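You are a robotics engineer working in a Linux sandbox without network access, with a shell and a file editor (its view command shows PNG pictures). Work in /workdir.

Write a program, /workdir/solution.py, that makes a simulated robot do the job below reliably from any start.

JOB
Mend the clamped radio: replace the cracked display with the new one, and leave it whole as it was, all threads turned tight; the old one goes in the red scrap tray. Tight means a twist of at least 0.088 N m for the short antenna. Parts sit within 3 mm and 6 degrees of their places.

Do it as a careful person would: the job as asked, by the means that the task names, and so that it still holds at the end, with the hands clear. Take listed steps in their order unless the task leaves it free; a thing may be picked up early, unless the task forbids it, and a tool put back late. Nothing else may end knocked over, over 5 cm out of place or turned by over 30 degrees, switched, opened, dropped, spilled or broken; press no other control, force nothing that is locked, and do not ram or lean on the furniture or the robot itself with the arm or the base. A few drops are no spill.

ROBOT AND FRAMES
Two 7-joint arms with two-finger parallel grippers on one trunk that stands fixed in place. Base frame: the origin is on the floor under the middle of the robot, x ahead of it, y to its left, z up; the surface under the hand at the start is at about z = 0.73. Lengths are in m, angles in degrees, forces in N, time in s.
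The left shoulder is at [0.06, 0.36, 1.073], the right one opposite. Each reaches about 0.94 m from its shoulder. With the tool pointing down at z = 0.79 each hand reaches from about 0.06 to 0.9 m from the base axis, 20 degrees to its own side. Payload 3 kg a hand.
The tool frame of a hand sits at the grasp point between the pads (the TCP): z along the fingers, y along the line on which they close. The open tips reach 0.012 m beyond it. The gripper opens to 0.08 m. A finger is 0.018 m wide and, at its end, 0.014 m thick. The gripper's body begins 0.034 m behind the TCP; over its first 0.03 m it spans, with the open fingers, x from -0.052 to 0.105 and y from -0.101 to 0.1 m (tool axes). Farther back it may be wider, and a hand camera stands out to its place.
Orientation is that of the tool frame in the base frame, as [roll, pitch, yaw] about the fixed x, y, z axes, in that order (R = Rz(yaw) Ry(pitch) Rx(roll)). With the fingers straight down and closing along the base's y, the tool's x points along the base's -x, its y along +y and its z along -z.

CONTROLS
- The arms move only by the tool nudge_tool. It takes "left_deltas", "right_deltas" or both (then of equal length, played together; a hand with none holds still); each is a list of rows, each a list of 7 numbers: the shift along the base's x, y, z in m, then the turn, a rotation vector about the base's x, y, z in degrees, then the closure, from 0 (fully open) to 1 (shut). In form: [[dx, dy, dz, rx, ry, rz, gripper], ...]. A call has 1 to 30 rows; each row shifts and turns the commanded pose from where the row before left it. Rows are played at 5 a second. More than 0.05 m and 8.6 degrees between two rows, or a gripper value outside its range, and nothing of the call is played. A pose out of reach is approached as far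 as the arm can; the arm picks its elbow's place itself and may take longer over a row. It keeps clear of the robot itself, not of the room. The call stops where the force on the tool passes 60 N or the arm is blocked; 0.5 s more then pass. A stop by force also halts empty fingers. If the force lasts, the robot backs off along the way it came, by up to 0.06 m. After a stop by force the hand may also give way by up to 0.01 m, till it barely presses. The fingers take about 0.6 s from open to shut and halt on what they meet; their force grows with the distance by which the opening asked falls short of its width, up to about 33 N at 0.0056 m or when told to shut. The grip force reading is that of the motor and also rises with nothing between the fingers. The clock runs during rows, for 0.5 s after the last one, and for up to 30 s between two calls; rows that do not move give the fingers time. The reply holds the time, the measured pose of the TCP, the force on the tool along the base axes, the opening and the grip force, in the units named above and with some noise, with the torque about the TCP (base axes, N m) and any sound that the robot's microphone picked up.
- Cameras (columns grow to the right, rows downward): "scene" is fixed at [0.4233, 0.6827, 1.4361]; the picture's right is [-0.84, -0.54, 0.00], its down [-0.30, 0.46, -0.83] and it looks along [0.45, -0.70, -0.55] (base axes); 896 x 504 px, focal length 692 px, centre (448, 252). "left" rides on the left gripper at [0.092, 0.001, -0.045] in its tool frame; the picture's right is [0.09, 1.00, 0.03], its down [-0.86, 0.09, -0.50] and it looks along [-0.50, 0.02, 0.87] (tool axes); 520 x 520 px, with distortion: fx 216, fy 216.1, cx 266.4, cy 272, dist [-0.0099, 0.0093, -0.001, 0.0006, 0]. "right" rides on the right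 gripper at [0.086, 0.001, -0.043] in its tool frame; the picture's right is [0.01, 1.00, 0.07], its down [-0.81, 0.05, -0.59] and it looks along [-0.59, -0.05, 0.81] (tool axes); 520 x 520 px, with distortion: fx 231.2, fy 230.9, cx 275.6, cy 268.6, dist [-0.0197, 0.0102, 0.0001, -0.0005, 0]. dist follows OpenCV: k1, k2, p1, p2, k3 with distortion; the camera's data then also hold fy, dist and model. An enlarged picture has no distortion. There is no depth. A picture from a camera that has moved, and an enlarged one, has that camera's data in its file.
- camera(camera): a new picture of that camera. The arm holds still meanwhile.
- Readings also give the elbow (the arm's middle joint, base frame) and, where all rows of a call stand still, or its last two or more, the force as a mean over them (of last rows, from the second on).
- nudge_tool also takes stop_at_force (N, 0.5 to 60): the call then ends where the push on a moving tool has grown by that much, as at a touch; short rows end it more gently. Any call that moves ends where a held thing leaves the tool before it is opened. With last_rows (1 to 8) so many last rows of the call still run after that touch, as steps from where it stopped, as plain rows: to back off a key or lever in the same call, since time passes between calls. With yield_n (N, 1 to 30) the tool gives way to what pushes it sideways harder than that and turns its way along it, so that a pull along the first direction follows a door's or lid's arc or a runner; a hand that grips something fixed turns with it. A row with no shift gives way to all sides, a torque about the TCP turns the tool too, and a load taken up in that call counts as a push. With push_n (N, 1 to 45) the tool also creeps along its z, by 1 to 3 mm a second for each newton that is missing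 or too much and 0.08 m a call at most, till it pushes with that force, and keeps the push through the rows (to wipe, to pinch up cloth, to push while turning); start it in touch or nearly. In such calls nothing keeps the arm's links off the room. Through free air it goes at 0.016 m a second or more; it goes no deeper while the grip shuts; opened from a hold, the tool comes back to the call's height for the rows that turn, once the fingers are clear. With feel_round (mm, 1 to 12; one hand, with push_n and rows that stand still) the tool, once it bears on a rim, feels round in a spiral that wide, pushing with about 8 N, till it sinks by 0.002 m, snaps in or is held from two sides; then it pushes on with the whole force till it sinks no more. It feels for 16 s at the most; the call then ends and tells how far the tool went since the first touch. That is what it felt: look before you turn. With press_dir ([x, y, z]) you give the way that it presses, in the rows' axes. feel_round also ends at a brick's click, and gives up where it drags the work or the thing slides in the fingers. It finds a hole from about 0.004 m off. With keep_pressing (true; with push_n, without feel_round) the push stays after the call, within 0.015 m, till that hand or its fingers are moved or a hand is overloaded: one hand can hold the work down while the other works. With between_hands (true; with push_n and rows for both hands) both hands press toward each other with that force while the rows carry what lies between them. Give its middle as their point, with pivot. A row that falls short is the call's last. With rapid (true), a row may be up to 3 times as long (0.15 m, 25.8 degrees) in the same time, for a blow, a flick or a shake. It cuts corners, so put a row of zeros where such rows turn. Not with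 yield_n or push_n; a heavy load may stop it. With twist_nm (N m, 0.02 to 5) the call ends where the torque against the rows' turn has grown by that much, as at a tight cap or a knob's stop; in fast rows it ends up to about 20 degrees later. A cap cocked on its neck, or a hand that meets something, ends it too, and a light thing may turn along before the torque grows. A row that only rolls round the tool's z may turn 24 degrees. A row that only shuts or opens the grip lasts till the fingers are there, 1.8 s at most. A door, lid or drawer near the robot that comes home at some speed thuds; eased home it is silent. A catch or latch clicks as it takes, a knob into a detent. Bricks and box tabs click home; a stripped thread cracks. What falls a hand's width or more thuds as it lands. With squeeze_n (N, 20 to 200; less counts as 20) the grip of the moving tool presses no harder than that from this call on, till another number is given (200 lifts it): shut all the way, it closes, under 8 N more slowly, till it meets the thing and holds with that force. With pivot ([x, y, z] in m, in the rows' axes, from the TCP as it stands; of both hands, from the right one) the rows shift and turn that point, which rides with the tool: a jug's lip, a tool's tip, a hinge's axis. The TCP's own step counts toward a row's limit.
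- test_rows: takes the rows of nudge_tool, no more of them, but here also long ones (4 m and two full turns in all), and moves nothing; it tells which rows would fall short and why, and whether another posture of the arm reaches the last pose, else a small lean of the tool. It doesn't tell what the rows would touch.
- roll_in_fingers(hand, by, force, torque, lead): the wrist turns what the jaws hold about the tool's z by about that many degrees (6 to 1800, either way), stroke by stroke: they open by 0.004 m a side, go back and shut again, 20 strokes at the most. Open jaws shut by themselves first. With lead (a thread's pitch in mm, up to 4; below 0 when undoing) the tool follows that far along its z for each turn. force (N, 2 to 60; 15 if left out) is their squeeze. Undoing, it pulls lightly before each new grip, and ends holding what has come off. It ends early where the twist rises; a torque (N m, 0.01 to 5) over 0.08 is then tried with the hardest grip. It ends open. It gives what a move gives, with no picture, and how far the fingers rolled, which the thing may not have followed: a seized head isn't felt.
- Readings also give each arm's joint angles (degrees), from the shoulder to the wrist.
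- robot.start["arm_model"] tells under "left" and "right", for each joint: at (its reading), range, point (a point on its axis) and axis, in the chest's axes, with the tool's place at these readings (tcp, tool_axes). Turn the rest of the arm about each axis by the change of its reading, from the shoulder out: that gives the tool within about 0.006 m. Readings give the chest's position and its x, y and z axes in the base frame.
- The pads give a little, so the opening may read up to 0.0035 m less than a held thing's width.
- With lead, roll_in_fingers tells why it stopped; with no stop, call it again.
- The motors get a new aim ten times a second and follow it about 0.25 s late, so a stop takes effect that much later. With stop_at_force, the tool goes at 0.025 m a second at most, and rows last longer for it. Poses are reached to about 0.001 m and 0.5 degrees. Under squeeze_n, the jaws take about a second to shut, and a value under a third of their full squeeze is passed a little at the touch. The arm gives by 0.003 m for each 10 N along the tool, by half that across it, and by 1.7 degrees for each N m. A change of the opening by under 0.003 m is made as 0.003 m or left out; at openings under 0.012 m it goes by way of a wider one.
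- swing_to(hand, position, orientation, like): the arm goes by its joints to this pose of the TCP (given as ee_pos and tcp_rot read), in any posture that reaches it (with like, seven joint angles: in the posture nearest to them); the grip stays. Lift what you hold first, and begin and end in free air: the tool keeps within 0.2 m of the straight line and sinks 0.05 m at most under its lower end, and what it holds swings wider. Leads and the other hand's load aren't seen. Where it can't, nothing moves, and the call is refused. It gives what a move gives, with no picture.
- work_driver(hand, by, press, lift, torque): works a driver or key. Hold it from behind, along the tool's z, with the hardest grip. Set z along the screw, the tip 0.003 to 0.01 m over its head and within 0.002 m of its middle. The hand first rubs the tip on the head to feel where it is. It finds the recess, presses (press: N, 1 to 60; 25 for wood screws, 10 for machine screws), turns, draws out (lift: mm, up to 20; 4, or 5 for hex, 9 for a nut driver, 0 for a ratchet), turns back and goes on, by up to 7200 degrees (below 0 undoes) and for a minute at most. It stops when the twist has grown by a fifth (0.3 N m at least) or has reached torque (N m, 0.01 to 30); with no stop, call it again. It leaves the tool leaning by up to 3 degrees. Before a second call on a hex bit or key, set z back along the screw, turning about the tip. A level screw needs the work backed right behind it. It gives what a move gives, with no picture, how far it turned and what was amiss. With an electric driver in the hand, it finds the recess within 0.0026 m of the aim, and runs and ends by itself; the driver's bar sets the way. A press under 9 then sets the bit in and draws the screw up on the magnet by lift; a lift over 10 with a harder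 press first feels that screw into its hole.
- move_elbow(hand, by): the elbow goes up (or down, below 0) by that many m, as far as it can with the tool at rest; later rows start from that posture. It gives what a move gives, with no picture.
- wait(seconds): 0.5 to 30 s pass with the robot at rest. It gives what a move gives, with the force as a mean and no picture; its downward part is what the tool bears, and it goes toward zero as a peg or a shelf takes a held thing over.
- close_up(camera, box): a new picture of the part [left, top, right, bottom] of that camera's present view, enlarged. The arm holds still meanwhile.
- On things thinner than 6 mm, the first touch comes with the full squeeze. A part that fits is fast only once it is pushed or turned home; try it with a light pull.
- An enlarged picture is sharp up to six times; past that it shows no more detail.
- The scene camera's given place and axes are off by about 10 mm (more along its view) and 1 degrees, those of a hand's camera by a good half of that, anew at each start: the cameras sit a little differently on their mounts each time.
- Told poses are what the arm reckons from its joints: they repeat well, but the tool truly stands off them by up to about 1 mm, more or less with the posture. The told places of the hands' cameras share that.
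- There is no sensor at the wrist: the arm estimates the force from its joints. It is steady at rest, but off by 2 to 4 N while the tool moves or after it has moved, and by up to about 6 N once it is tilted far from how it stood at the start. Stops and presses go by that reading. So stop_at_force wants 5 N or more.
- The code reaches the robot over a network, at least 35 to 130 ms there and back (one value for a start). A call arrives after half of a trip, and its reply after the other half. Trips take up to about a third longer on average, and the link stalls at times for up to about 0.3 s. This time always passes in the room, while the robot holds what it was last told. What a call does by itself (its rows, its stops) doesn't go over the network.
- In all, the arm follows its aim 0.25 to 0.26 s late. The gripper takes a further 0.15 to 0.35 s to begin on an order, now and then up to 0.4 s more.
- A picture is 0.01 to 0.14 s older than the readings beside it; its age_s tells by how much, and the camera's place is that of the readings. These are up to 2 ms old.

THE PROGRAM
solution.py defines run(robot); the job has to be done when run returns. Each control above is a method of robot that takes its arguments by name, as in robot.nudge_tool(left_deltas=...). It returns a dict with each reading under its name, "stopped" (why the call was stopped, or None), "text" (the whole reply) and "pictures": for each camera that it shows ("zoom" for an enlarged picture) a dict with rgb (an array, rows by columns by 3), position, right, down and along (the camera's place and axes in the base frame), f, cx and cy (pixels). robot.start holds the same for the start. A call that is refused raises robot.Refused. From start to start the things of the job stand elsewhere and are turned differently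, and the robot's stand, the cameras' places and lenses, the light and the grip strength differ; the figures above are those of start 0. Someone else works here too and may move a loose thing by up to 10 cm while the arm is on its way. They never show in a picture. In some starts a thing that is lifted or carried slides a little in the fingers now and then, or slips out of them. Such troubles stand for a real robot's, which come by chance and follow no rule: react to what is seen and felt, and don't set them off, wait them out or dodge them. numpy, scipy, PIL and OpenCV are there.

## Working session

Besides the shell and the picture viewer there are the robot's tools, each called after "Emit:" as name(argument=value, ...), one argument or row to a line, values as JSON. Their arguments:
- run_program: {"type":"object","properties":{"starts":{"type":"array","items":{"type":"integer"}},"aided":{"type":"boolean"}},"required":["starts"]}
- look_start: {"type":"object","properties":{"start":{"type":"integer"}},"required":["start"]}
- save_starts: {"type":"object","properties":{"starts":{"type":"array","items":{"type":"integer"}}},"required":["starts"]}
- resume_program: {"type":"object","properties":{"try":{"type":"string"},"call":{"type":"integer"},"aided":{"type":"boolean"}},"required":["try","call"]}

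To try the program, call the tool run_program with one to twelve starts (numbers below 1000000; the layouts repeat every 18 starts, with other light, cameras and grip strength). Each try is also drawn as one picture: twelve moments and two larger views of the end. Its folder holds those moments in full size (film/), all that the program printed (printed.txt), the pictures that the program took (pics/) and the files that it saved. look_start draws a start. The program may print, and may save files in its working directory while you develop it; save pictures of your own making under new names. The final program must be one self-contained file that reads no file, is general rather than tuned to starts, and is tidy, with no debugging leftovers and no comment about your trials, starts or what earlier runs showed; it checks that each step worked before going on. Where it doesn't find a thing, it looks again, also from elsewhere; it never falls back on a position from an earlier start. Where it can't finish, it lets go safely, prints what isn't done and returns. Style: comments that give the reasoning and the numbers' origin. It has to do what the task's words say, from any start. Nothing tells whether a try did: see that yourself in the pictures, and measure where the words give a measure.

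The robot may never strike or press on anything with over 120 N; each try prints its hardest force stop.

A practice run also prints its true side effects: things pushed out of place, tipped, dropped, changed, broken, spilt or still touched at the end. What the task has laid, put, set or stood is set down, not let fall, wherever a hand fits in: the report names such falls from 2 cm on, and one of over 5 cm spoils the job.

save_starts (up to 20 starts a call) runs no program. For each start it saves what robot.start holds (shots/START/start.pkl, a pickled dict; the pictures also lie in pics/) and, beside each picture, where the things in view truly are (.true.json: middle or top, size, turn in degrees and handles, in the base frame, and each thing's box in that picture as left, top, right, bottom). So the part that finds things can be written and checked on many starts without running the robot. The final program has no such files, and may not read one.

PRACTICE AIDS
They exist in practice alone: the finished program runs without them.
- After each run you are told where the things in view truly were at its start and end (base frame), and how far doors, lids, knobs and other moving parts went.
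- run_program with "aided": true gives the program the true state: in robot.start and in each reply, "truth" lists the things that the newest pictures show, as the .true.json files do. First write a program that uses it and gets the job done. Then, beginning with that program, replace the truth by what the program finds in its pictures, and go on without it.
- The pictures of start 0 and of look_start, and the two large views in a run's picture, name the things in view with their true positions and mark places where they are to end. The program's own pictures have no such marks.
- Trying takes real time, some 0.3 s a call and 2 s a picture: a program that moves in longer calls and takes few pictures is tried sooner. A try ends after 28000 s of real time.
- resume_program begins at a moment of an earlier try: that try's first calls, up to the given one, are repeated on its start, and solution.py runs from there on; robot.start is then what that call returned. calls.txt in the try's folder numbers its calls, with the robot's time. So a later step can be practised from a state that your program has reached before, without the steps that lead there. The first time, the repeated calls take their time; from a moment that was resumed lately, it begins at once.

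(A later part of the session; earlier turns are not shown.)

```bash
cd /workdir && cat src/a_*.py src/b_*.py src/c_*.py
```

```text
"""Mend the clamped radio: strip it, swap its display and build it up again."""
import contextlib
import copy

import cv2
import numpy as np
from scipy import ndimage
from scipy.spatial import ConvexHull, cKDTree
from scipy.spatial.transform import Rotation

X, Y, Z = np.eye(3)
TABLE = 0.72  # the table's rough height; its true one is found with the radio
HIGH = TABLE + 0.4  # the antenna and the leaflet stand under 0.3 m tall
TRAY_FLOOR = 0.0035  # over the table
TIPS = 0.012  # how far the fingers reach beyond the TCP
CLOCK = [0]  # DEV
def log(*a): print(f"{CLOCK[0]:6.1f}", *[np.round(x, 4) if isinstance(x, np.ndarray) and abs(x).max() < 1.2 else np.round(x, 1) if isinstance(x, np.ndarray) else x for x in a], file=open("log.txt", "a"))  # DEV
np.set_printoptions(suppress=True)  # DEV
import pickle  # DEV
def pack(x): return {"VIEW": {**vars(x), "channels": {}, "rgb": cv2.imencode(".jpg", x.rgb, [1, 97, cv2.IMWRITE_JPEG_SAMPLING_FACTOR, cv2.IMWRITE_JPEG_SAMPLING_FACTOR_444])[1], "usable": cv2.imencode(".png", x.usable)[1]}} if isinstance(x, View) else [pack(y) for y in x] if isinstance(x, (list, tuple)) else x  # DEV
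def keep(tag, x): pickle.dump((tag, CLOCK[0], pack(x)), open("keep.pkl", "ab")); return x  # DEV


class Failed(Exception):
    """A step cannot be done."""


class Mishap(Exception):
    """A step has gone wrong in a way that calls for another try."""


class Lost(Mishap):
    """A thing is not where it was believed to be: it has slipped, or was moved."""

    def __init__(self, thing, hand):
        super().__init__(f"the {thing.name} is not where it should be")
        self.thing, self.near = thing, hand.T[:3, 3]


# ---------------------------------------------------------------------------
# Poses (4 x 4 matrices; metres and degrees)
# ---------------------------------------------------------------------------

def pose(place=(0, 0, 0), turn=(0, 0, 0)):
    """A pose from a place and a rotation vector."""
    T = np.eye(4)
    T[:3, :3] = cv2.Rodrigues(np.radians(np.asarray(turn, float)))[0]
    T[:3, 3] = place
    return T


def inv(T):
    out = np.eye(4)
    out[:3, :3] = T[:3, :3].T
    out[:3, 3] = -T[:3, :3].T @ T[:3, 3]
    return out


def apply(T, points):
    return np.asarray(points) @ T[:3, :3].T + T[:3, 3]


def shifted(T, by):
    return pose(by) @ T


def at_height(T, z):
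    return shifted(T, (z - T[2, 3]) * Z)


def turn_between(A, B):
    """The rotation vector, in base axes, that turns A into B."""
    return Rotation.from_matrix(B[:3, :3] @ A[:3, :3].T).as_rotvec(degrees=True)


def apart(A, B):
    """Distance and angle between two poses."""
    return np.linalg.norm(A[:3, 3] - B[:3, 3]), np.linalg.norm(turn_between(A, B))


def unit(vectors):
    return vectors / (np.linalg.norm(vectors, axis=-1, keepdims=True) + 1e-12)


def dot(a, b):
    return np.sum(a * b, axis=-1, keepdims=True)


def heading(vector):
    return float(np.degrees(np.arctan2(vector[1], vector[0])))


def roll_pitch_yaw(T):
    yaw = heading(T[:3, 0])
    T = pose(turn=-yaw * Z) @ T
    return [heading((T[1, 1], -T[1, 2])), heading((T[0, 0], -T[2, 0])), yaw]


def wrap(angle):
    return (angle + 180) % 360 - 180


def grid(*axes):
    return np.stack(np.meshgrid(*axes, indexing="ij"), -1).reshape(-1, len(axes))


def span(half, step):
    count = int(round(half / step))
    return np.arange(-count, count + 1) * step


def tool_pose(place, yaw=0.0, tilt=0.0):
    """Fingers down with the camera looking toward yaw; tilt swings them that way too."""
    return pose(place, yaw * Z) @ pose(turn=(180 - tilt) * Y)


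# ---------------------------------------------------------------------------
# Pictures
# ---------------------------------------------------------------------------

class View:
    """A picture with its camera: T has the picture's right, down and along as axes."""

    def __init__(self, picture, correction=np.eye(4)):
        self.rgb = np.asarray(picture["rgb"], np.uint8)
        axes = np.column_stack([picture[k] for k in ("right", "down", "along")])
        told = pose(picture["position"])
        told[:3, :3] = Rotation.from_matrix(axes).as_matrix()
        self.T = told @ correction
        self.f = np.array([picture["f"], picture.get("fy", picture["f"])], float)
        # The camera's data count from the picture's corner, arrays from a pixel's middle.
        self.centre = np.array([picture["cx"], picture["cy"]]) - 0.5
        self.dist = picture.get("dist")
        self.size = np.array(self.rgb.shape[1::-1])
        self.usable = np.zeros(self.rgb.shape[:2], np.uint8)
        self.usable[3:-3, 3:-3] = 1
        self.channels = {}

    def channel(self, name):
        """An image that is higher, by some tenths, on things of this colour ("any": all three)."""
        if name not in self.channels:
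            rgb = cv2.GaussianBlur(self.rgb.astype(np.float32), (0, 0), 0.8)
            (r, g, b), grey = cv2.split(rgb), rgb.mean(2)
            if name == "any":
                image = np.sqrt(rgb / 255)
            elif name in ("dark", "light"):
                image = np.sqrt(grey / 255) * (1 if name == "light" else -1)
            else:
                excess = {"red": r - g, "green": g - r, "blue": b - r}
                image = 0.5 * excess[name] / (grey + 30)  # the 30 keeps the grain of black quiet
            self.channels[name] = image
        return self.channels[name]

    def hide(self, points, margin=0.001):
        """Leave out what lies behind a convex body given by its corners."""
        hull = cv2.convexHull(np.round(self.project(points)).astype(np.int32))
        cv2.fillConvexPoly(self.usable, hull, 0)
        width = 1 + 2 * int(np.ceil(margin * self.scale_at(np.mean(points, 0))))
        cv2.polylines(self.usable, [hull], True, 0, width)

    def project(self, points):
        local = apply(inv(self.T), points)
        xy = local[..., :2] / np.maximum(local[..., 2:], 1e-3)
        if self.dist is not None:
            k1, k2, p1, p2, k3 = self.dist
            x, y = xy[..., 0], xy[..., 1]
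            r2 = np.minimum(x * x + y * y, 4.0)  # the polynomial holds inside the picture only
            gain = 1 + r2 * (k1 + r2 * (k2 + r2 * k3))
            xy = np.stack([x * gain + 2 * p1 * x * y + p2 * (r2 + 2 * x * x),
                           y * gain + 2 * p2 * x * y + p1 * (r2 + 2 * y * y)], -1)
        return np.clip(xy * self.f + self.centre, -1e4, 1e4)

    def rays(self, pixels):
        xy = (np.asarray(pixels, float).reshape(-1, 2) - self.centre) / self.f
        if self.dist is not None:
            xy = cv2.undistortPoints(xy[:, None], np.eye(3), np.array(self.dist, float))[:, 0]
        rays = np.column_stack([xy, np.ones(len(xy))]) @ self.T[:3, :3].T
        return rays / np.linalg.norm(rays, axis=1, keepdims=True)

    def on_level(self, pixels, z):
        """Where the rays through these pixels meet the height z."""
        rays = self.rays(pixels)
        return self.T[:3, 3] + rays * ((z - self.T[2, 3]) / np.minimum(rays[:, 2:], -1e-3))

    def scale_at(self, point):
        """Pixels per metre at a point."""
        return self.f[0] / max(apply(inv(self.T), point)[2], 0.02)


def sample(image, pixels, outside=0.0):
    """An image's values at pixels of any array shape, interpolated."""
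    flat = np.asarray(pixels, np.float32).reshape(-1, 2)
    count = len(flat)
    width = min(max(count, 1), 4096)  # remap takes no more than 32767 a side
    flat = np.pad(flat, ((0, -max(count, 1) % width + (count == 0)), (0, 0)))
    values = cv2.remap(image, flat.reshape(-1, width, 2), None, cv2.INTER_LINEAR,
                       borderValue=(outside,) * 3)
    return values.reshape(-1, *image.shape[2:])[:count].reshape(np.shape(pixels)[:-1] + image.shape[2:])


# ---------------------------------------------------------------------------
# Fitting a model's edges to pictures
# ---------------------------------------------------------------------------

class Shape:
    """Convex solids, seen by their silhouettes, and flat marks, seen by their borders."""

    def __init__(self):
        self.points = np.zeros((0, 3))
        self.solids = []
        self.marks = []

    def add(self, points):
        first = len(self.points)
        self.points = np.vstack([self.points, points])
        return np.arange(first, len(self.points))

    def solid(self, points, colour):
        """With no colour the solid only hides the others."""
        self.solids.append((self.add(points), colour))

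    def mark(self, points, colour, closed=True):
        """The corners run anticlockwise as seen from outside; two make a lone edge."""
        self.marks.append((self.add(points), colour, closed))

    def join(self, other, T):
        index = self.add(apply(T, other.points))
        self.solids += [(index[i], colour) for i, colour in other.solids]
        self.marks += [(index[i], colour, closed) for i, colour, closed in other.marks]

    def scaled(self, scale):
        shape = copy.copy(self)
        shape.points = self.points * scale
        return shape

    def only(self, marks):
        shape = copy.copy(self)
        shape.solids, shape.marks = [], marks
        return shape

    @property
    def size(self):
        return np.ptp(self.points, axis=0)

    @property
    def middle(self):
        return (self.points.min(0) + self.points.max(0)) / 2


def within(hull, pixels):
    """Which pixels lie inside a convex polygon that runs anticlockwise in the picture."""
    sides = np.roll(hull, -1, 0) - hull
    away = pixels[:, None] - hull
    return (sides[:, 0] * away[..., 1] - sides[:, 1] * away[..., 0] <= 0).all(1)


def fall_off(image, pixels, step):
    return sample(image, pixels - step, np.nan) - sample(image, pixels + step, np.nan)


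class Outline:
    """Samples along the edges of a placed shape that one view should show."""

    def __init__(self, view, shape, points, spacing):
        pixels = view.project(points).astype(np.float32)
        hulls = [i[cv2.convexHull(pixels[i], clockwise=True, returnPoints=False)[:, 0]]
                 for i, _ in shape.solids]
        paths = [(np.append(hull, hull[0]), colour, n)
                 for n, (hull, (_, colour)) in enumerate(zip(hulls, shape.solids)) if colour]
        for i, colour, closed in shape.marks:
            normal = np.cross(points[i[1]] - points[i[0]], points[i[-1]] - points[i[1]])
            sight = view.T[:3, 3] - points[i[0]]
            if normal @ sight >= 0.15 * np.linalg.norm(normal) * np.linalg.norm(sight):
                paths.append((np.append(i, i[0]) if closed else i, colour, None))
        self.view = view
        self.scale = view.scale_at(points.mean(0))
        self.unseen = 0
        rows, self.colours = [np.zeros((0, 8))], sorted({colour for _, colour, _ in paths})
        for path, colour, own in paths:
            steps = np.diff(pixels[path], axis=0)
            lengths = np.linalg.norm(steps, axis=1) + 1e-6
            ends = np.cumsum(lengths)
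            count = int(np.clip(ends[-1] / (spacing * self.scale), 4, 400))
            along = (np.arange(count) + 0.5) * ends[-1] / count
            k = np.searchsorted(ends, along)
            share = 1 - (ends[k] - along) / lengths[k]
            at = pixels[path[k]] + share[:, None] * steps[k]
            outward = np.column_stack([-steps[k, 1], steps[k, 0]]) / lengths[k, None]
            keep = sample(view.usable, at) > 0
            self.unseen += min(count - keep.sum(), 40)
            if own is not None:
                for n, hull in enumerate(hulls):
                    if n != own:
                        keep &= ~within(pixels[hull], at + 2 * outward)
            rows.append(np.column_stack([path[k], path[k + 1], share, at, outward,
                                         np.full(count, self.colours.index(colour))])[keep])
        rows = np.vstack(rows)
        self.first, self.second = rows[:, 0].astype(int), rows[:, 1].astype(int)
        self.share, self.outward, self.colour = rows[:, 2:3], rows[:, 5:7], rows[:, 7]

    def __len__(self):
        return len(self.first)

    def points(self, corners):
        return corners[self.first] * (1 - self.share) + corners[self.second] * self.share

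    def contrast(self, pixels, step, breadth=0):
        """How much each sample's colour falls off from step pixels inside to as many outside.

        pixels has the shape (..., samples, 2); breadth averages along the edge.
        """
        out = np.zeros(pixels.shape[:-1], np.float32)
        for n, colour in enumerate(self.colours):
            mine, image = self.colour == n, self.view.channel(colour)
            across, along = self.outward[mine], self.outward[mine, ::-1] * (1, -1)
            at = np.array([pixels[..., mine, :] + 2 * k * along for k in range(-breadth, breadth + 1)])
            drop = fall_off(image, at, step * across).mean(0)
            if colour == "any":  # clutter changes as much along the edge as across it
                stray = fall_off(image, at, step * along).mean(0)
                drop = np.linalg.norm(drop, axis=-1) - np.linalg.norm(stray, axis=-1)
            out[..., mine] = drop
        return np.nan_to_num(out)

    def nearest_edges(self, corners, reach):
        """The best edge across each sample, and whether it is a clear one."""
        at = self.view.project(self.points(corners))
        half = max(3, int(reach * self.scale))
        offsets = np.arange(-half - 1, half + 2)
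        across = at + offsets[:, None, None] * self.outward
        drop = self.contrast(across, 1.25, 1) * sample(self.view.usable, across)
        nearness = 1 - 0.5 * (offsets[1:-1, None] / half) ** 2
        best = 1 + np.argmax(drop[1:-1] * nearness, axis=0)
        before, peak, after = (drop[best + n, np.arange(len(at))] for n in (-1, 0, 1))
        fine = np.clip(0.5 * (after - before) / np.maximum(2 * peak - before - after, 1e-6), -1, 1)
        clear = (peak > 0.025) & (peak >= before) & (peak >= after)  # grain gives up to 0.015
        return at + (offsets[best] + fine)[:, None] * self.outward, clear


def score_shifts(views, shape, points, shifts, slack):
    """How well the shape, moved by each shift, shows in the views: 0 not at all, 1 fully.

    Its colour has to fall off from slack inside each edge to slack outside of it.
    """
    total, count = np.zeros(len(shifts)), 0
    for view in views:
        outline = Outline(view, shape, points, 0.002 + 1.5 * slack)
        count += len(outline) + outline.unseen / 2  # a scrap of outline matches too easily
        if len(outline):
            at = view.project(outline.points(points) + shifts[:, None])
            drop = outline.contrast(at, max(1.5, slack * outline.scale))
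            total += np.tanh(drop / 0.12).sum(1)
    return total / max(count, 12)


def evidence(view, shape, T):
    """A vote on which way round a shape lies: a mark counts for T where it shows, against it where not."""
    points = apply(T, shape.points)
    shifts = grid(span(2, 1), span(2, 1), [0]) @ view.T[:3, :3].T * min(0.001, shape.size.max() / 50)
    votes = np.zeros(len(shifts))
    for mark in shape.marks:
        outline = Outline(view, shape.only([mark]), points, 0.001)
        if len(outline):
            drop = outline.contrast(view.project(outline.points(points) + shifts[:, None]), 0.001 * outline.scale)
            votes += (np.tanh(drop / 0.06) - 0.4).sum(1) / (len(outline) + outline.unseen)
    return votes.max()


def fit(scenes, start, spread, reaches):
    """Least-squares fit of parameters to edges, searched in ever narrower bands.

    Each scene is (view, shape, place), where place(parameters) gives the shape's
    points in the base frame. spread is how far each parameter may lie from start.
    Returns the parameters and the share of the samples that lie on an edge.
    """
    start, spread = np.asarray(start, float), np.asarray(spread, float)
    x, support = np.zeros(len(start)), 0.0
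    for reach in reaches:
        matches, clear = [], []
        for view, shape, place in scenes:
            corners = place(start + x * spread)
            outline = Outline(view, shape, corners, 0.001)
            if len(outline):
                edges, good = outline.nearest_edges(corners, reach)
                matches.append((outline, place, edges))
                clear.append(good)
        if sum(map(len, clear)) < 10:
            return start, 0.0
        clear = np.concatenate(clear)

        def misfit(x):
            return np.concatenate([
                ((o.view.project(o.points(place(start + x * spread))) - edges) * o.outward).sum(1) / o.scale
                for o, place, edges in matches])

        error = misfit(x)
        slopes = np.column_stack([(misfit(x + 0.01 * e) - error) / 0.01 for e in np.eye(len(x))])
        step = np.zeros(len(x))
        for width in reach * np.array([0.6, 0.4, 0.25, 0.25, 0.25]):
            # An edge is good to about 0.15 mm; far ones belong to something else.
            weight = clear / (1 + ((error + slopes @ step) / width) ** 2) ** 2 / 0.00015 ** 2
            step = np.linalg.solve(slopes.T * weight @ slopes + np.eye(len(x)),
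                                   -slopes.T @ (weight * error) - x)
        x = x + step
        support = np.mean(clear & (np.abs(error + slopes @ step) < 0.6 * reach))
    return start + x * spread, support


def refine(views, shape, T, slop, reaches, stretches=np.zeros((0, 3))):
    """Fit a shape's pose, and its scale along the given stretches.

    slop is how far T may be off: three shifts and three turns about the shape's middle.
    Returns the support, the pose and the scale.
    """
    moves, middle = np.diag(slop)[np.nonzero(slop)], apply(T, shape.middle)

    def placed(x):
        move = x[:len(moves)] @ moves
        return pose(middle + move[:3], move[3:]) @ shifted(T, -middle), 1 + x[len(moves):] @ stretches

    def points(x):
        T, scale = placed(x)
        return apply(T, shape.points * scale)

    count = len(moves) + len(stretches)
    x, support = fit([(view, shape, points) for view in views], np.zeros(count), np.ones(count), reaches)
    return (support, *placed(x))


def search(views, shape, turns, places, slack, count=1, spacing=0, bonus=0):
    """The best (score, pose) pairs of all these turns at all these places.

    They lie at least spacing apart; with no spacing, each has another turn.
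    """
    scores = np.zeros((len(turns), len(places)))
    # An outline changes little within 0.1 m, so places are scored tile by tile.
    tiles = np.floor((places - places.min(0)) / 0.1) @ (1, 100, 10000)
    for tile in np.unique(tiles):
        mine = tiles == tile
        middle = places[mine].mean(0)
        for n, T in enumerate(turns):
            scores[n, mine] = score_shifts(views, shape, apply(T, shape.points) + middle,
                                           places[mine] - middle, slack)
    scores += bonus
    found = []
    while len(found) < count and scores.max() > -np.inf:
        n, k = np.unravel_index(scores.argmax(), scores.shape)
        found.append((scores[n, k], shifted(turns[n], places[k])))
        if spacing:
            scores[:, np.linalg.norm(places - places[k], axis=1) < spacing] = -np.inf
        else:
            scores[n] = -np.inf
    return found


def narrow(views, shape, T, step, level=True):
    """Home in on a pose that is good to about step, with ever finer searches."""
    radius = np.ptp(apply(T, shape.points)[:, :2], axis=0).max() / 2
    while step > 0.0015:
        step /= 2
        middle, steps = apply(T, shape.middle), span(2 * step, step)
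        turns = [pose(turn=np.degrees(s / radius) * Z) @ shifted(T, -middle) for s in steps]
        (_, T), = search(views, shape, turns, middle + grid(steps, steps, [0] if level else steps), step)
    return T


def confirm(view, shape, poses, slop, reaches):
    """The (support, pose) of a fit from the first pose, or from another if that is clearly better."""
    fits = [refine([view], shape, T, slop, reaches)[:2] for T in poses]
    matched = [support * len(Outline(view, shape, apply(T, shape.points), 0.001)) for support, T in fits]
    return best(other for other, length in zip(fits, matched)
                if other is fits[0] or (other[0] > fits[0][0] + 0.12 and length > 1.2 * matched[0]))


def best(results):
    """Of tuples that begin with a score, the one with the highest."""
    return max(results, key=lambda result: result[0])


# ---------------------------------------------------------------------------
# Models. Their measures are in mm, read off enlarged pictures.
# ---------------------------------------------------------------------------

def box(xs, ys, zs):
    return grid(xs, ys, zs) / 1000


def turned(profile, count=24):
    """The corners of a round body about z, from (radius, z) pairs."""
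    angles = np.arange(count) * 2 * np.pi / count
    return np.array([(r * np.cos(a), r * np.sin(a), z) for r, z in profile for a in angles]) / 1000


def panel(x, half_width, bottom, top):
    """A rectangle on a part's front (x below 0) or back."""
    corners = [(x, -half_width, bottom), (x, half_width, bottom), (x, half_width, top), (x, -half_width, top)]
    return np.array(corners[::1 if x > 0 else -1]) / 1000


def solid_shape(points, colour):
    shape = Shape()
    shape.solid(points, colour)
    return shape


# A part's frame has its origin in the middle of its foot, x to the back and z up.
# The radio's own frame lies under it on the table.

def housing_shape():
    shape = solid_shape(box((-19.2, 19.2), (-29, 29), (0, 119)), "dark")
    shape.solid(box((-19.4, 19.4), (-30, 30), (119, 120)), "dark")
    shape.mark(turned([(3.5, 120.9)], 12) + (-0.0116, 0.0087, 0), "red")  # lamp
    shape.mark(panel(-19.4, 11, 108.5, 116.5), "light")  # label
    shape.mark(box((-17.5, 17.5), (-27.3, 27.3), [0])[[0, 1, 3, 2]], "dark")  # mouth
    return shape


def display_shape():
    shape = solid_shape(box((-4.8, 4.8), (-21, 21), (0, 40)), "any")  # mirrors the table
    shape.mark(panel(-5.4, 19, 7.9, 37.6), "green")  # screen
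    shape.mark(panel(5.2, 17.1, 6.6, 34.4), "green")  # circuit board
    shape.mark(panel(5.4, 6.8, 2.4, 14.5), "red")  # contact tab
    return shape


def knob_shape(profile, colour):
    shape = solid_shape(turned(profile), colour)
    shape.mark(turned([(2.9, 0)], 12)[::-1], "dark")  # bore
    return shape


def radio_parts():
    """Each part's shape and its place in the radio."""
    antenna = turned([(8.2, 0), (7.8, 16), (6, 82.6), (2.6, 86.3)])
    channel = knob_shape([(7, 0), (7, 17.8), (6.6, 19.3)], "any")
    volume = knob_shape([(8.8, 0), (8.9, 14.7), (8, 16.3)], "dark")
    return {"antenna": (solid_shape(antenna, "dark"), (6.8, 20.2, 155)),
            "volume knob": (volume, (6.8, -20.7, 155.6)),
            "channel knob": (channel, (6.8, -1.8, 155.6)),
            "housing": (housing_shape(), (0, 0, 34)),
            "cracked display": (display_shape(), (-6.8, 0, 104.8))}


def clamp_shape():
    shape = solid_shape(box((-42, 42), (-56.3, 56.3), (0, 10)), "blue")
    shape.solid(box((-28, 30), (-42, 42), (10, 30)), None)  # jaws
    return shape


def chassis_shape():
    """The room that the clamp and the stripped radio take up."""
    shape = clamp_shape()
    shape.solid(box((-12, 12), (-76, 76), (0, 10)), None)  # lugs
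    shape.solid(box((30, 58), (-10, 10), (10, 32)), None)  # screw
    shape.solid(box((-18, 18), (-28, 28), (30, 150)), None)
    shape.solid(box((2, 12), (-25, 25), (150, 166)), None)  # shafts
    return shape


def radio_shape():
    """What shows of the whole radio in its clamp."""
    shape = clamp_shape()
    for name, (part, place) in radio_parts().items():
        if name != "cracked display":
            shape.join(part, pose(np.array(place) / 1000))
    return shape


def tray_shape():
    return solid_shape(np.vstack([box((-45, 45), (-41, 41), (0, 22)), box((-41, 41), (-45, 45), (0, 22))]), "red")


def leaflet_shape():
    """The leaning sheet; its origin is in the middle of its lower edge."""
    return solid_shape(np.vstack([box([0], (-208, 208), [0]), box([140], (-208, 208), [268])]), "any")


def on_finger(points, gap, sign):
    """Tool-frame places of points whose y counts outward from a pad's face."""
    return (points + gap / 2 * Y) * (1, sign, 1)


def pad_shape(gap):
    """Four straight edges of each black pad: tip, seam on the side, seam at the heel, heel."""
    ends = np.array([(6.8, 1.6, 11.6), (6.8, 8.0, 11.6), (9.05, 9.38, 6.8), (9.05, 9.38, -5.1),
                     (8.0, 7.98, -5.68), (-6.0, 7.98, -5.68), (-8.57, 7.3, -5.22), (-8.57, 1.7, -5.22)])
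    shape = Shape()
    for sign in (-1, 1):
        for edge in on_finger(ends / 1000, gap, sign)[::-sign].reshape(-1, 2, 3):
            shape.mark(edge, "dark", closed=False)
    return shape


def finger_bodies(gap):
    """Convex hulls of each finger's tip and of its slanting shank."""
    tip = box((-9.2, 9.2), (0, 14.5), (-7, 12))
    shank = np.vstack([box((-9.5, 9.5), (7, 17), [-5]), box((-11, 11), (17, 34), [-35])])
    return [on_finger(body, gap, sign) for body in (tip, shank) for sign in (-1, 1)]


def mount_correction(told, shots):
    """How a camera is off its told pose in the tool, from (view, gap) shots of its own pads.

    The pads at two openings are a target of known size right at the TCP.
    """
    shifts = grid(span(0.012, 0.001), span(0.012, 0.001), span(0.024, 0.001)) @ told[:3, :3].T
    scenes, score = [], 0
    for view, gap in shots:
        view.T, shape = told, pad_shape(gap)
        score = score + score_shifts([view], shape, shape.points, shifts, 0.001)
        scenes.append((view, shape, lambda x, points=shape.points: apply(pose(x[:3], x[3:]), points)))
    x, support = fit(scenes, [*shifts[score.argmax()], 0, 0, 0], [0.005] * 3 + [1.5] * 3,
                     (0.0015, 0.001, 0.0005, 0.0003))
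    return inv(told) @ inv(pose(x[:3], x[3:])) @ told, support
```

```bash
cd /workdir && cat src/d_*.py src/e_*.py
```

```text
# ---------------------------------------------------------------------------
# The table: where it is bare and what stands on it
# ---------------------------------------------------------------------------

def plain_regions(view):
    """Labels for the parts of a picture that edges close in; 0 on the edges."""
    tone = cv2.GaussianBlur(view.channel("any"), (0, 0), 0.8)
    slope = np.linalg.norm(np.gradient(tone, axis=(0, 1)), axis=(0, 3))
    # Soft shadows stay under this slope; the opening shuts small leaks in an edge.
    plain = ndimage.binary_opening((slope < 0.012) & (view.usable > 0), iterations=2)
    labels = ndimage.label(plain)[0]
    return ndimage.maximum_filter(labels, 3).astype(np.float32)


class Table:
    """A map of the table top within the arms' reach, from views all round."""

    CELL = 0.005
    XS, YS = np.arange(0.2, 1.15, CELL), span(0.65, CELL)

    def __init__(self, views, radio_foot):
        self.cells = grid(self.XS, self.YS, [radio_foot[2]]).reshape(len(self.XS), len(self.YS), 3)
        ring = radio_foot + turned([(100, 0), (130, 0)])
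        shows_table, shows_nothing = [], []
        for view in views:
            labels = plain_regions(view)
            areas = np.bincount(labels.astype(int).ravel())
            around = np.bincount(sample(labels, np.round(view.project(ring))).astype(int), minlength=2)
            shows_table.append(np.uint8(labels == 1 + around[1:].argmax()) * around[1:].any())
            shows_nothing.append(np.uint8((labels > 0) & (areas[labels.astype(int)] > 5000)))
        self.bare_in = sum(sample(mask, view.project(self.cells)) for view, mask in zip(views, shows_table))
        self.bare = self.bare_in > 0
        self.top = np.zeros(self.bare.shape, np.uint8)
        patches = ndimage.label(ndimage.binary_opening(self.bare_in > 1, iterations=2))[0]
        largest = patches == 1 + np.bincount(patches.ravel(), minlength=2)[1:].argmax()
        if not largest.any():
            raise Failed("the table was not seen")
        cv2.fillConvexPoly(self.top, cv2.convexHull(np.argwhere(largest)[:, ::-1].astype(np.int32)), 1)
        self.top = self.top > 0

        # A covered cell may be built over up to where some view looks through to a plain ground.
        self.inner = ndimage.binary_erosion(self.top, iterations=2)
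        column = self.cells[::2, ::2][(self.inner & ~self.bare)[::2, ::2]]
        # The next table may be some 4 cm higher.
        rim = ndimage.binary_dilation(self.top, iterations=6) & ~ndimage.binary_dilation(self.top, iterations=2)
        self.clutter = self.cells[::2, ::2][rim[::2, ::2]] + 0.04 * Z
        for _ in range(15):
            column = column + 0.01 * Z
            for view, mask in zip(views, shows_nothing):
                column = column[sample(mask, view.project(column)) == 0]
            self.clutter = np.vstack([self.clutter, column])

    def is_bare(self, points):
        return sample(np.uint8(self.bare), (points - self.cells[0, 0])[..., 1::-1] / self.CELL) > 0

    def suspects(self):
        """Cells on the table that few views show bare: there a thing may stand."""
        covered = self.bare_in < 0.6 * ndimage.maximum_filter(self.bare_in, 15)
        return self.cells[ndimage.binary_dilation((covered | ~self.bare) & self.inner)]


# ---------------------------------------------------------------------------
# An arm with its gripper and camera
# ---------------------------------------------------------------------------

class Hand:
    # Balls (x, y, z, radius in mm; left tool frame) round the gripper's bar, the box on its back, the
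    # camera on its stalk, the flange and the lump on its side, measured in pictures of the hand.
    BODY = np.vstack([grid([0], span(84, 21), (-58, -95), [26]), grid([-41], span(28, 28), [-70], [24]),
                      [(55, 0, -88, 16), (94, 0, -72, 28)], grid([0], [0], (-135, -180, -235), [52]),
                      [(0, 55, -133, 44), (-14, 76, -128, 26), (14, 76, -128, 26)]]) / 1000

    def __init__(self, robot, side):
        self.robot, self.side = robot, side
        self.body = self.BODY * (1, 1 if side == "left" else -1, 1, 1)  # the hands mirror each other
        model = robot.start["arm_model"][side]
        self.shoulder = np.add(robot.start["chest position"], model["point"][0])
        self.sense = np.sign(-np.dot(model["axis"][6], model["tool_axes"][2]))  # of the last joint
        self.mid_roll = self.sense * np.mean(model["range"][6])
        # Out of the other arm's way, over all that is on the table and under the scene camera.
        self.rest = tool_pose(self.shoulder * (0, 1.55, 0) + (0.45, 0, TABLE + 0.28), tilt=20)
        self.closure = 0.0
        self.load = None  # the part held
        self.hold = None  # its pose in the tool frame
        self.balked = False  # whether a try to set it down has failed
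        self.mount = None  # correction of the camera's told pose
        self.eye = None  # the camera's true pose in the tool frame
        self.lens = None  # a whole view, for its lens data
        self.heard = ""
        self.read(robot.start)
        self.aim = self.T  # the commanded pose, from which rows go on

    def read(self, reply):
        own = {k[len(self.side) + 1:]: v for k, v in reply.items() if k.startswith(self.side)}
        if "ee_pos" in own:
            turn = Rotation.from_euler("xyz", own["tcp_rot"], degrees=True).as_rotvec(degrees=True)
            self.T, self.gap = pose(own["ee_pos"], turn), own["finger_gap"]
            self.joints, self.force = own["joint angles"], np.array(own["wrist_force"])
            self.roll = self.sense * self.joints[6] - self.mid_roll
            self.q = own["joint angles"]  # DEV
        self.heard += reply.get("heard") or ""
        CLOCK[0] = reply.get("time_s", CLOCK[0]); self.text = reply.get("text", "")  # DEV
        if reply.get("heard") or (reply.get("stopped") and "as was asked" not in reply["stopped"]): log("!!", reply.get("heard"), str(reply.get("stopped"))[:90], self.T[:3, 3])  # DEV
        # Nothing that is handled here is thinner than 9 mm.
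        if self.load and (self.gap < 0.005 or "left the tool" in (reply.get("stopped") or "")):
            part, self.aim = self.load, self.T
            self.open(part.opening(inv(self.hold)))  # the emptied fingers may have shut on something fixed
            raise Lost(part, self)
        return reply

    # -- Moving

    @staticmethod
    def coordinates(T):
        """Place, lean from straight down, and yaw."""
        lean = unit(np.cross(-Z, T[:3, 2])) * np.degrees(np.arccos(min(1, -T[2, 2])))
        return np.array([*T[:3, 3], *lean[:2], heading(-(pose(turn=-lean) @ T)[:3, 0])])

    def way(self, poses, step, degrees):
        """Poses through the given ones, at most step and degrees apart.

        The yaw goes round the way that keeps the last joint within its range.
        """
        out, roll = [poses[0]], self.roll
        for A, B in zip(poses, poses[1:]):
            a = self.coordinates(A)
            d = self.coordinates(B) - a
            d[5] = wrap(d[5])
            if abs(d[5]) > 3 or np.linalg.norm(d[:2]) > 0.02:
                before, roll = roll, self.posture(B[None])[1][0]
                d[5] += 360 * round((roll - before - d[5]) / 360)
            count = max(np.linalg.norm(d[:3]) / step, (np.linalg.norm(d[3:5]) + abs(d[5])) / degrees)
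            out += [pose(c[:3], (*c[3:5], 0)) @ tool_pose((0, 0, 0), c[5])
                    for c in np.linspace(a, a + d, int(count) + 2)[1:]]
        return out

    def rows(self, poses, step=0.04, degrees=8):
        way = self.way([self.aim, *poses], step, degrees)
        return [[*(B - A)[:3, 3], *turn_between(A, B)] for A, B in zip(way, way[1:])]

    def deltas(self, rows):
        return {self.side + "_deltas": [[*map(float, row), float(self.closure)] for row in rows]}

    def play(self, rows, **options):
        """Play any number of rows; tells whether they were stopped."""
        return any(self.read(self.robot.nudge_tool(**self.deltas(rows[n:n + 30]), **options))["stopped"]
                   for n in range(0, len(rows), 30))

    def move(self, *poses):
        stopped, T = self.play(self.rows(poses) + [np.zeros(6)]), poses[-1]
        distance, angle = apart(self.T, T)
        if len(poses) > 1 and abs(self.posture(T[None])[1][0] - self.roll) > 25: log("roll guess", self.posture(T[None])[1].round(), round(self.roll), self.q, T[:3, 3])  # DEV
        if stopped or distance > 0.005 or angle > 3:
            log("off", distance, angle, self.q, self.force)  # DEV
            if np.linalg.norm(self.force) > 10:  # give way, or the next move would drag along what was met
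                back = 0.005 * unit(self.force) + (0 if stopped else (self.T - T)[:3, 3])
                self.play([[*back / 4, 0, 0, 0]] * 4)
            self.aim = self.T
            raise Mishap(f"the {self.side} hand did not get where it was sent")
        # Each move ends some 0.3 mm off its aim, at random: trust a reading only by a quarter.
        self.aim = pose((T + (self.T - T) / 4)[:3, 3], turn_between(T, self.T) / 4) @ shifted(T, -T[:3, 3])

    def untwist(self):
        """Left to itself, the elbow wanders out to the side: swing it back over the arm's line."""
        first, second, third, *others = self.joints
        if abs(third) > 25:
            like = [wrap(first + third), second * float(np.cos(np.radians(third))), 0, *others]
            with contextlib.suppress(self.robot.Refused):
                self.read(self.robot.swing_to(hand=self.side, position=self.aim[:3, 3].tolist(),
                                              orientation=roll_pitch_yaw(self.aim), like=like))
            log("untwist", [first, second, third], self.joints[:3], apart(self.T, self.aim)[0].round(4))  # DEV

    def go_to_height(self, z, step=0.02, **options):
        """Go straight up or down; tells whether the hand was stopped."""
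        rise = z - self.aim[2, 3]
        count = int(abs(rise) / step) + 1
        stopped = self.play([[0, 0, rise / count, 0, 0, 0]] * count, **options)
        self.aim = at_height(self.aim, self.T[2, 3] if stopped else z)
        return stopped

    def rise(self, by, step=0.02, **options):
        return self.go_to_height(self.T[2, 3] + by, step, **options)

    def lower(self, z, force=6, step=0.002):
        """Go down to z, or until something bears the hand; tells whether something does.

        The force estimate wanders in motion, so only a second stop at one height counts.
        """
        last = np.inf
        for _ in range(8):
            if not self.go_to_height(z, step, stop_at_force=force):
                return False
            if last - self.T[2, 3] < 0.001:
                break
            last = self.T[2, 3]
        return True

    # -- Gripping

    def open(self, gap):
        self.load, self.closure = None, max(0, 1 - gap / 0.08)
        if abs(self.gap - min(gap, 0.08)) > 0.003:
            self.play(np.zeros((2, 6)))

    def close(self, part, grip):
        """Shut the fingers on a part; grip is the tool's pose in the part's frame."""
        self.closure, hold = 1.0, part.held(grip)
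        width = part.width(inv(hold))
        for _ in range(5):
            before = self.gap
            self.play(np.zeros((2, 6)), squeeze_n=part.squeeze)
            if before - self.gap < 0.0005:
                break
        log("close", part.name, self.gap, round(width, 4), _)  # DEV
        if not width - 0.005 < self.gap < width + 0.003:  # the pads give, and the antenna tapers
            self.open(part.opening(grip))
            raise Lost(part, self)
        self.load, self.hold, self.balked, part.T, part.done = part, hold, False, None, False

    # -- Where it can go

    def posture(self, poses):
        """Guess how the arm stands at each of some poses, with its elbow up.

        Returns the ease (1: well within reach, under 0: out of it), the last joint's angle from
        the middle of its range, and points along the forearm. Lengths are the arm model's.
        """
        upper, fore, offset, hand = 0.3266, 0.3928, 0.088, 0.207
        x, z = poses[:, :3, 0], poses[:, :3, 2]
        last = poses[:, :3, 3] - hand * z
        back = unit(self.shoulder - last)
        for _ in range(3):
            line = last + offset * back - self.shoulder
            length, normal = np.sqrt(dot(line, line)), unit(np.cross(Z, line))
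            # The forearm's axis passes over the elbow, by 12 degrees as seen from the wrist.
            dip = np.arccos(np.clip((fore ** 2 + length ** 2 - upper ** 2) / (2 * fore * length), -1, 1)) + 0.21
            forearm = np.cos(dip) * unit(line) + np.sin(dip) * np.cross(normal, unit(line))
            # A nearly straight wrist keeps its hinge level.
            hinge = np.cross(forearm, z) + 0.4 * dot(forearm, z) ** 4 * normal
            back = unit(np.cross(hinge, z))
        roll = wrap(np.degrees(np.arctan2(dot(np.cross(x, back), z), dot(x, back))) - self.mid_roll)
        ease = np.hstack([(upper + fore - 0.006 - length) / 0.03, (length - 0.25) / 0.1,
                          (152 - abs(roll)) / 30, (dot(hinge, normal) + 0.1) / 0.4]).min(1)
        points = [last + offset * back - along * forearm + across * unit(hinge)
                  for along, across in grid((0, 0.07, 0.14, 0.21), span(0.07, 0.07))]
        return np.minimum(ease, 1), roll[:, 0], np.stack(points, 1)

    def room(self, poses, gap, obstacles, level, load=np.zeros((0, 3))):
        """For each pose, how far the arm, the hand and a load's points keep from a tree of obstacles.

        It is negative where the arm or the hand's body comes down to the given level.
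        """
        # The fingers do least harm where they touch, so they are taken 7 mm thinner than they are.
        # The first ball is the tip once it has shut by 8 mm.
        fingers = np.array([(0, -1, 3, 2), (0, 7, 3, 2), (0, 14, -12, 4), (0, 22, -28, 7)]) / 1000
        fingers[:, 1] += gap / 2
        light = np.vstack([fingers, fingers * (1, -1, 1, 1), np.pad(load, ((0, 0), (0, 1)))])
        balls, forearm = np.vstack([light, self.body]), self.posture(poses)[2]
        centres = np.hstack([balls[:, :3] @ poses[:, :3, :3].transpose(0, 2, 1) + poses[:, None, :3, 3], forearm])
        radii = np.append(balls[:, 3], [0.06] * forearm.shape[1])
        room = (obstacles.query(centres, distance_upper_bound=0.09)[0] - radii).min(1)
        lowest = (centres[..., 2] - radii)[:, len(light):].min(1)
        return np.where(lowest > level + 0.002, room, -1)

    def reaches(self, poses):
        try:
            reply = self.robot.test_rows(**self.deltas(self.rows(poses, 0.5, 90)))
        except self.robot.Refused:  # it takes over two full turns
            return False
        if "every row is in reach" not in reply["text"]: log("short:", reply["text"][:150], self.coordinates(poses[-1]))  # DEV
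        return "every row is in reach" in reply["text"]

    # -- Seeing

    def calibrate(self):
        """Find out how the camera sits; the black pads need a light ground behind them."""
        for tilt in (20, 40, 0):
            self.move(tool_pose(self.rest[:3, 3], tilt=tilt))
            self.mount = np.eye(4)
            self.lens = self.look()
            self.eye = inv(self.T) @ self.lens.T
            shots = []
            for gap, groups in ((0.016, [slice(0, 2)]), (0.08, [slice(0, 1), slice(1, 2)])):
                self.open(gap)
                for tips in groups:
                    points = apply(self.T, np.vstack(finger_bodies(gap)[tips]))
                    shots.append((View(self.enlarged(points, 0.015)), self.gap))
            mount, support = mount_correction(self.eye, shots)
            log("mount", self.side, mount[:3, 3] * 1000, round(support, 2))  # DEV
            if support > 0.6:
                self.mount, self.eye = mount, self.eye @ mount
                return
        raise Failed(f"the {self.side} camera does not see its fingers")

    def view(self, picture):
        view = View(picture, self.mount)
        for body in finger_bodies(self.gap):
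            view.hide(apply(self.T, body))
        return view

    def look(self):
        return self.view(self.read(self.robot.camera(camera=self.side))["pictures"][self.side])

    def sees(self, point):
        self.lens.T = self.T @ self.eye
        return sample(self.lens.usable, self.lens.project([point]))[0] > 0

    def enlarged(self, points, margin):
        self.lens.T = self.T @ self.eye
        pixels, size = self.lens.project(points), self.lens.size
        half = np.ptp(pixels, axis=0).max() / 2 + margin * self.lens.scale_at(np.mean(points, 0))
        half = np.clip(half, size.min() / 12, size.min() / 2)  # sharp up to six times
        centre = np.clip((pixels.min(0) + pixels.max(0)) / 2, half, size - half)
        frame = [int(v) for v in (*(centre - half), *(centre + half))]
        return self.read(self.robot.close_up(camera=self.side, box=frame))["pictures"]["zoom"]

    def zoom(self, points, margin=0.01):
        return self.view(self.enlarged(points, margin))

    def check_hold(self):
        """See how the load lies in the fingers; returns the distance and angle by which it has slid.

        Between the pads it can only slide in their plane and swing about the line of closing,
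        or stay as askew as it was taken.
        """
        shape, before = self.load.shape, self.hold
        view = self.zoom(apply(self.T @ before, shape.points))
        view.T, reaches = self.eye, (0.002, 0.001, 0.0005)
        slop = (0.002, 0.0002, 0.002, *((0.1, 0.2, 0) if self.load.round else (0.3, 1, 0.5)))
        keep("hold", (self.load.name, shape.points, before, view))  # DEV
        down = unit(-self.T[2, :3] * (1, 0, 1))
        swings = not self.load.name.endswith("knob")  # too little of a knob shows to tell
        far = [pose(turn=angle * Y) @ shifted(before, by * down)
               for angle, by in grid(span(72 * swings, 12), np.arange(0, shape.size.max() / 2, 0.01))]
        (_, far), = search([view], shape, far, grid(span(0.006, 0.003), [0], span(0.006, 0.003)), 0.002)
        shifts = grid(span(0.009, 0.0015), [0], span(0.009, 0.0015))
        turns = np.array([pose(turn=angle * Y) for angle in span(15 * swings, 3)])
        slid = [search([view], shape, turns @ T, shifts, 0.001)[0][1] for T in (before, far)]
        askew = [pose(turn=angle * Z) @ before for angle in (-13, 13) if not self.load.round]
        support, seen = confirm(view, shape, (before, *slid, *askew), slop, reaches)
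        if self.load.name.endswith("display") and apart(inv(seen), self.load.grip)[1] < 15:
            # Its screen faces the camera then, and has a far crisper border than its body.
            support, seen = best([(support, seen), refine([view], shape.only(shape.marks), seen, slop, reaches)[:2]])
        log("hold", self.load.name, round(support, 2), (apply(seen, shape.middle) - apply(before, shape.middle)) * 1000, turn_between(before, seen).round(1))  # DEV
        if support > (0.3 if swings else 0.75):
            self.hold = seen
        return apart(self.hold, before)
```

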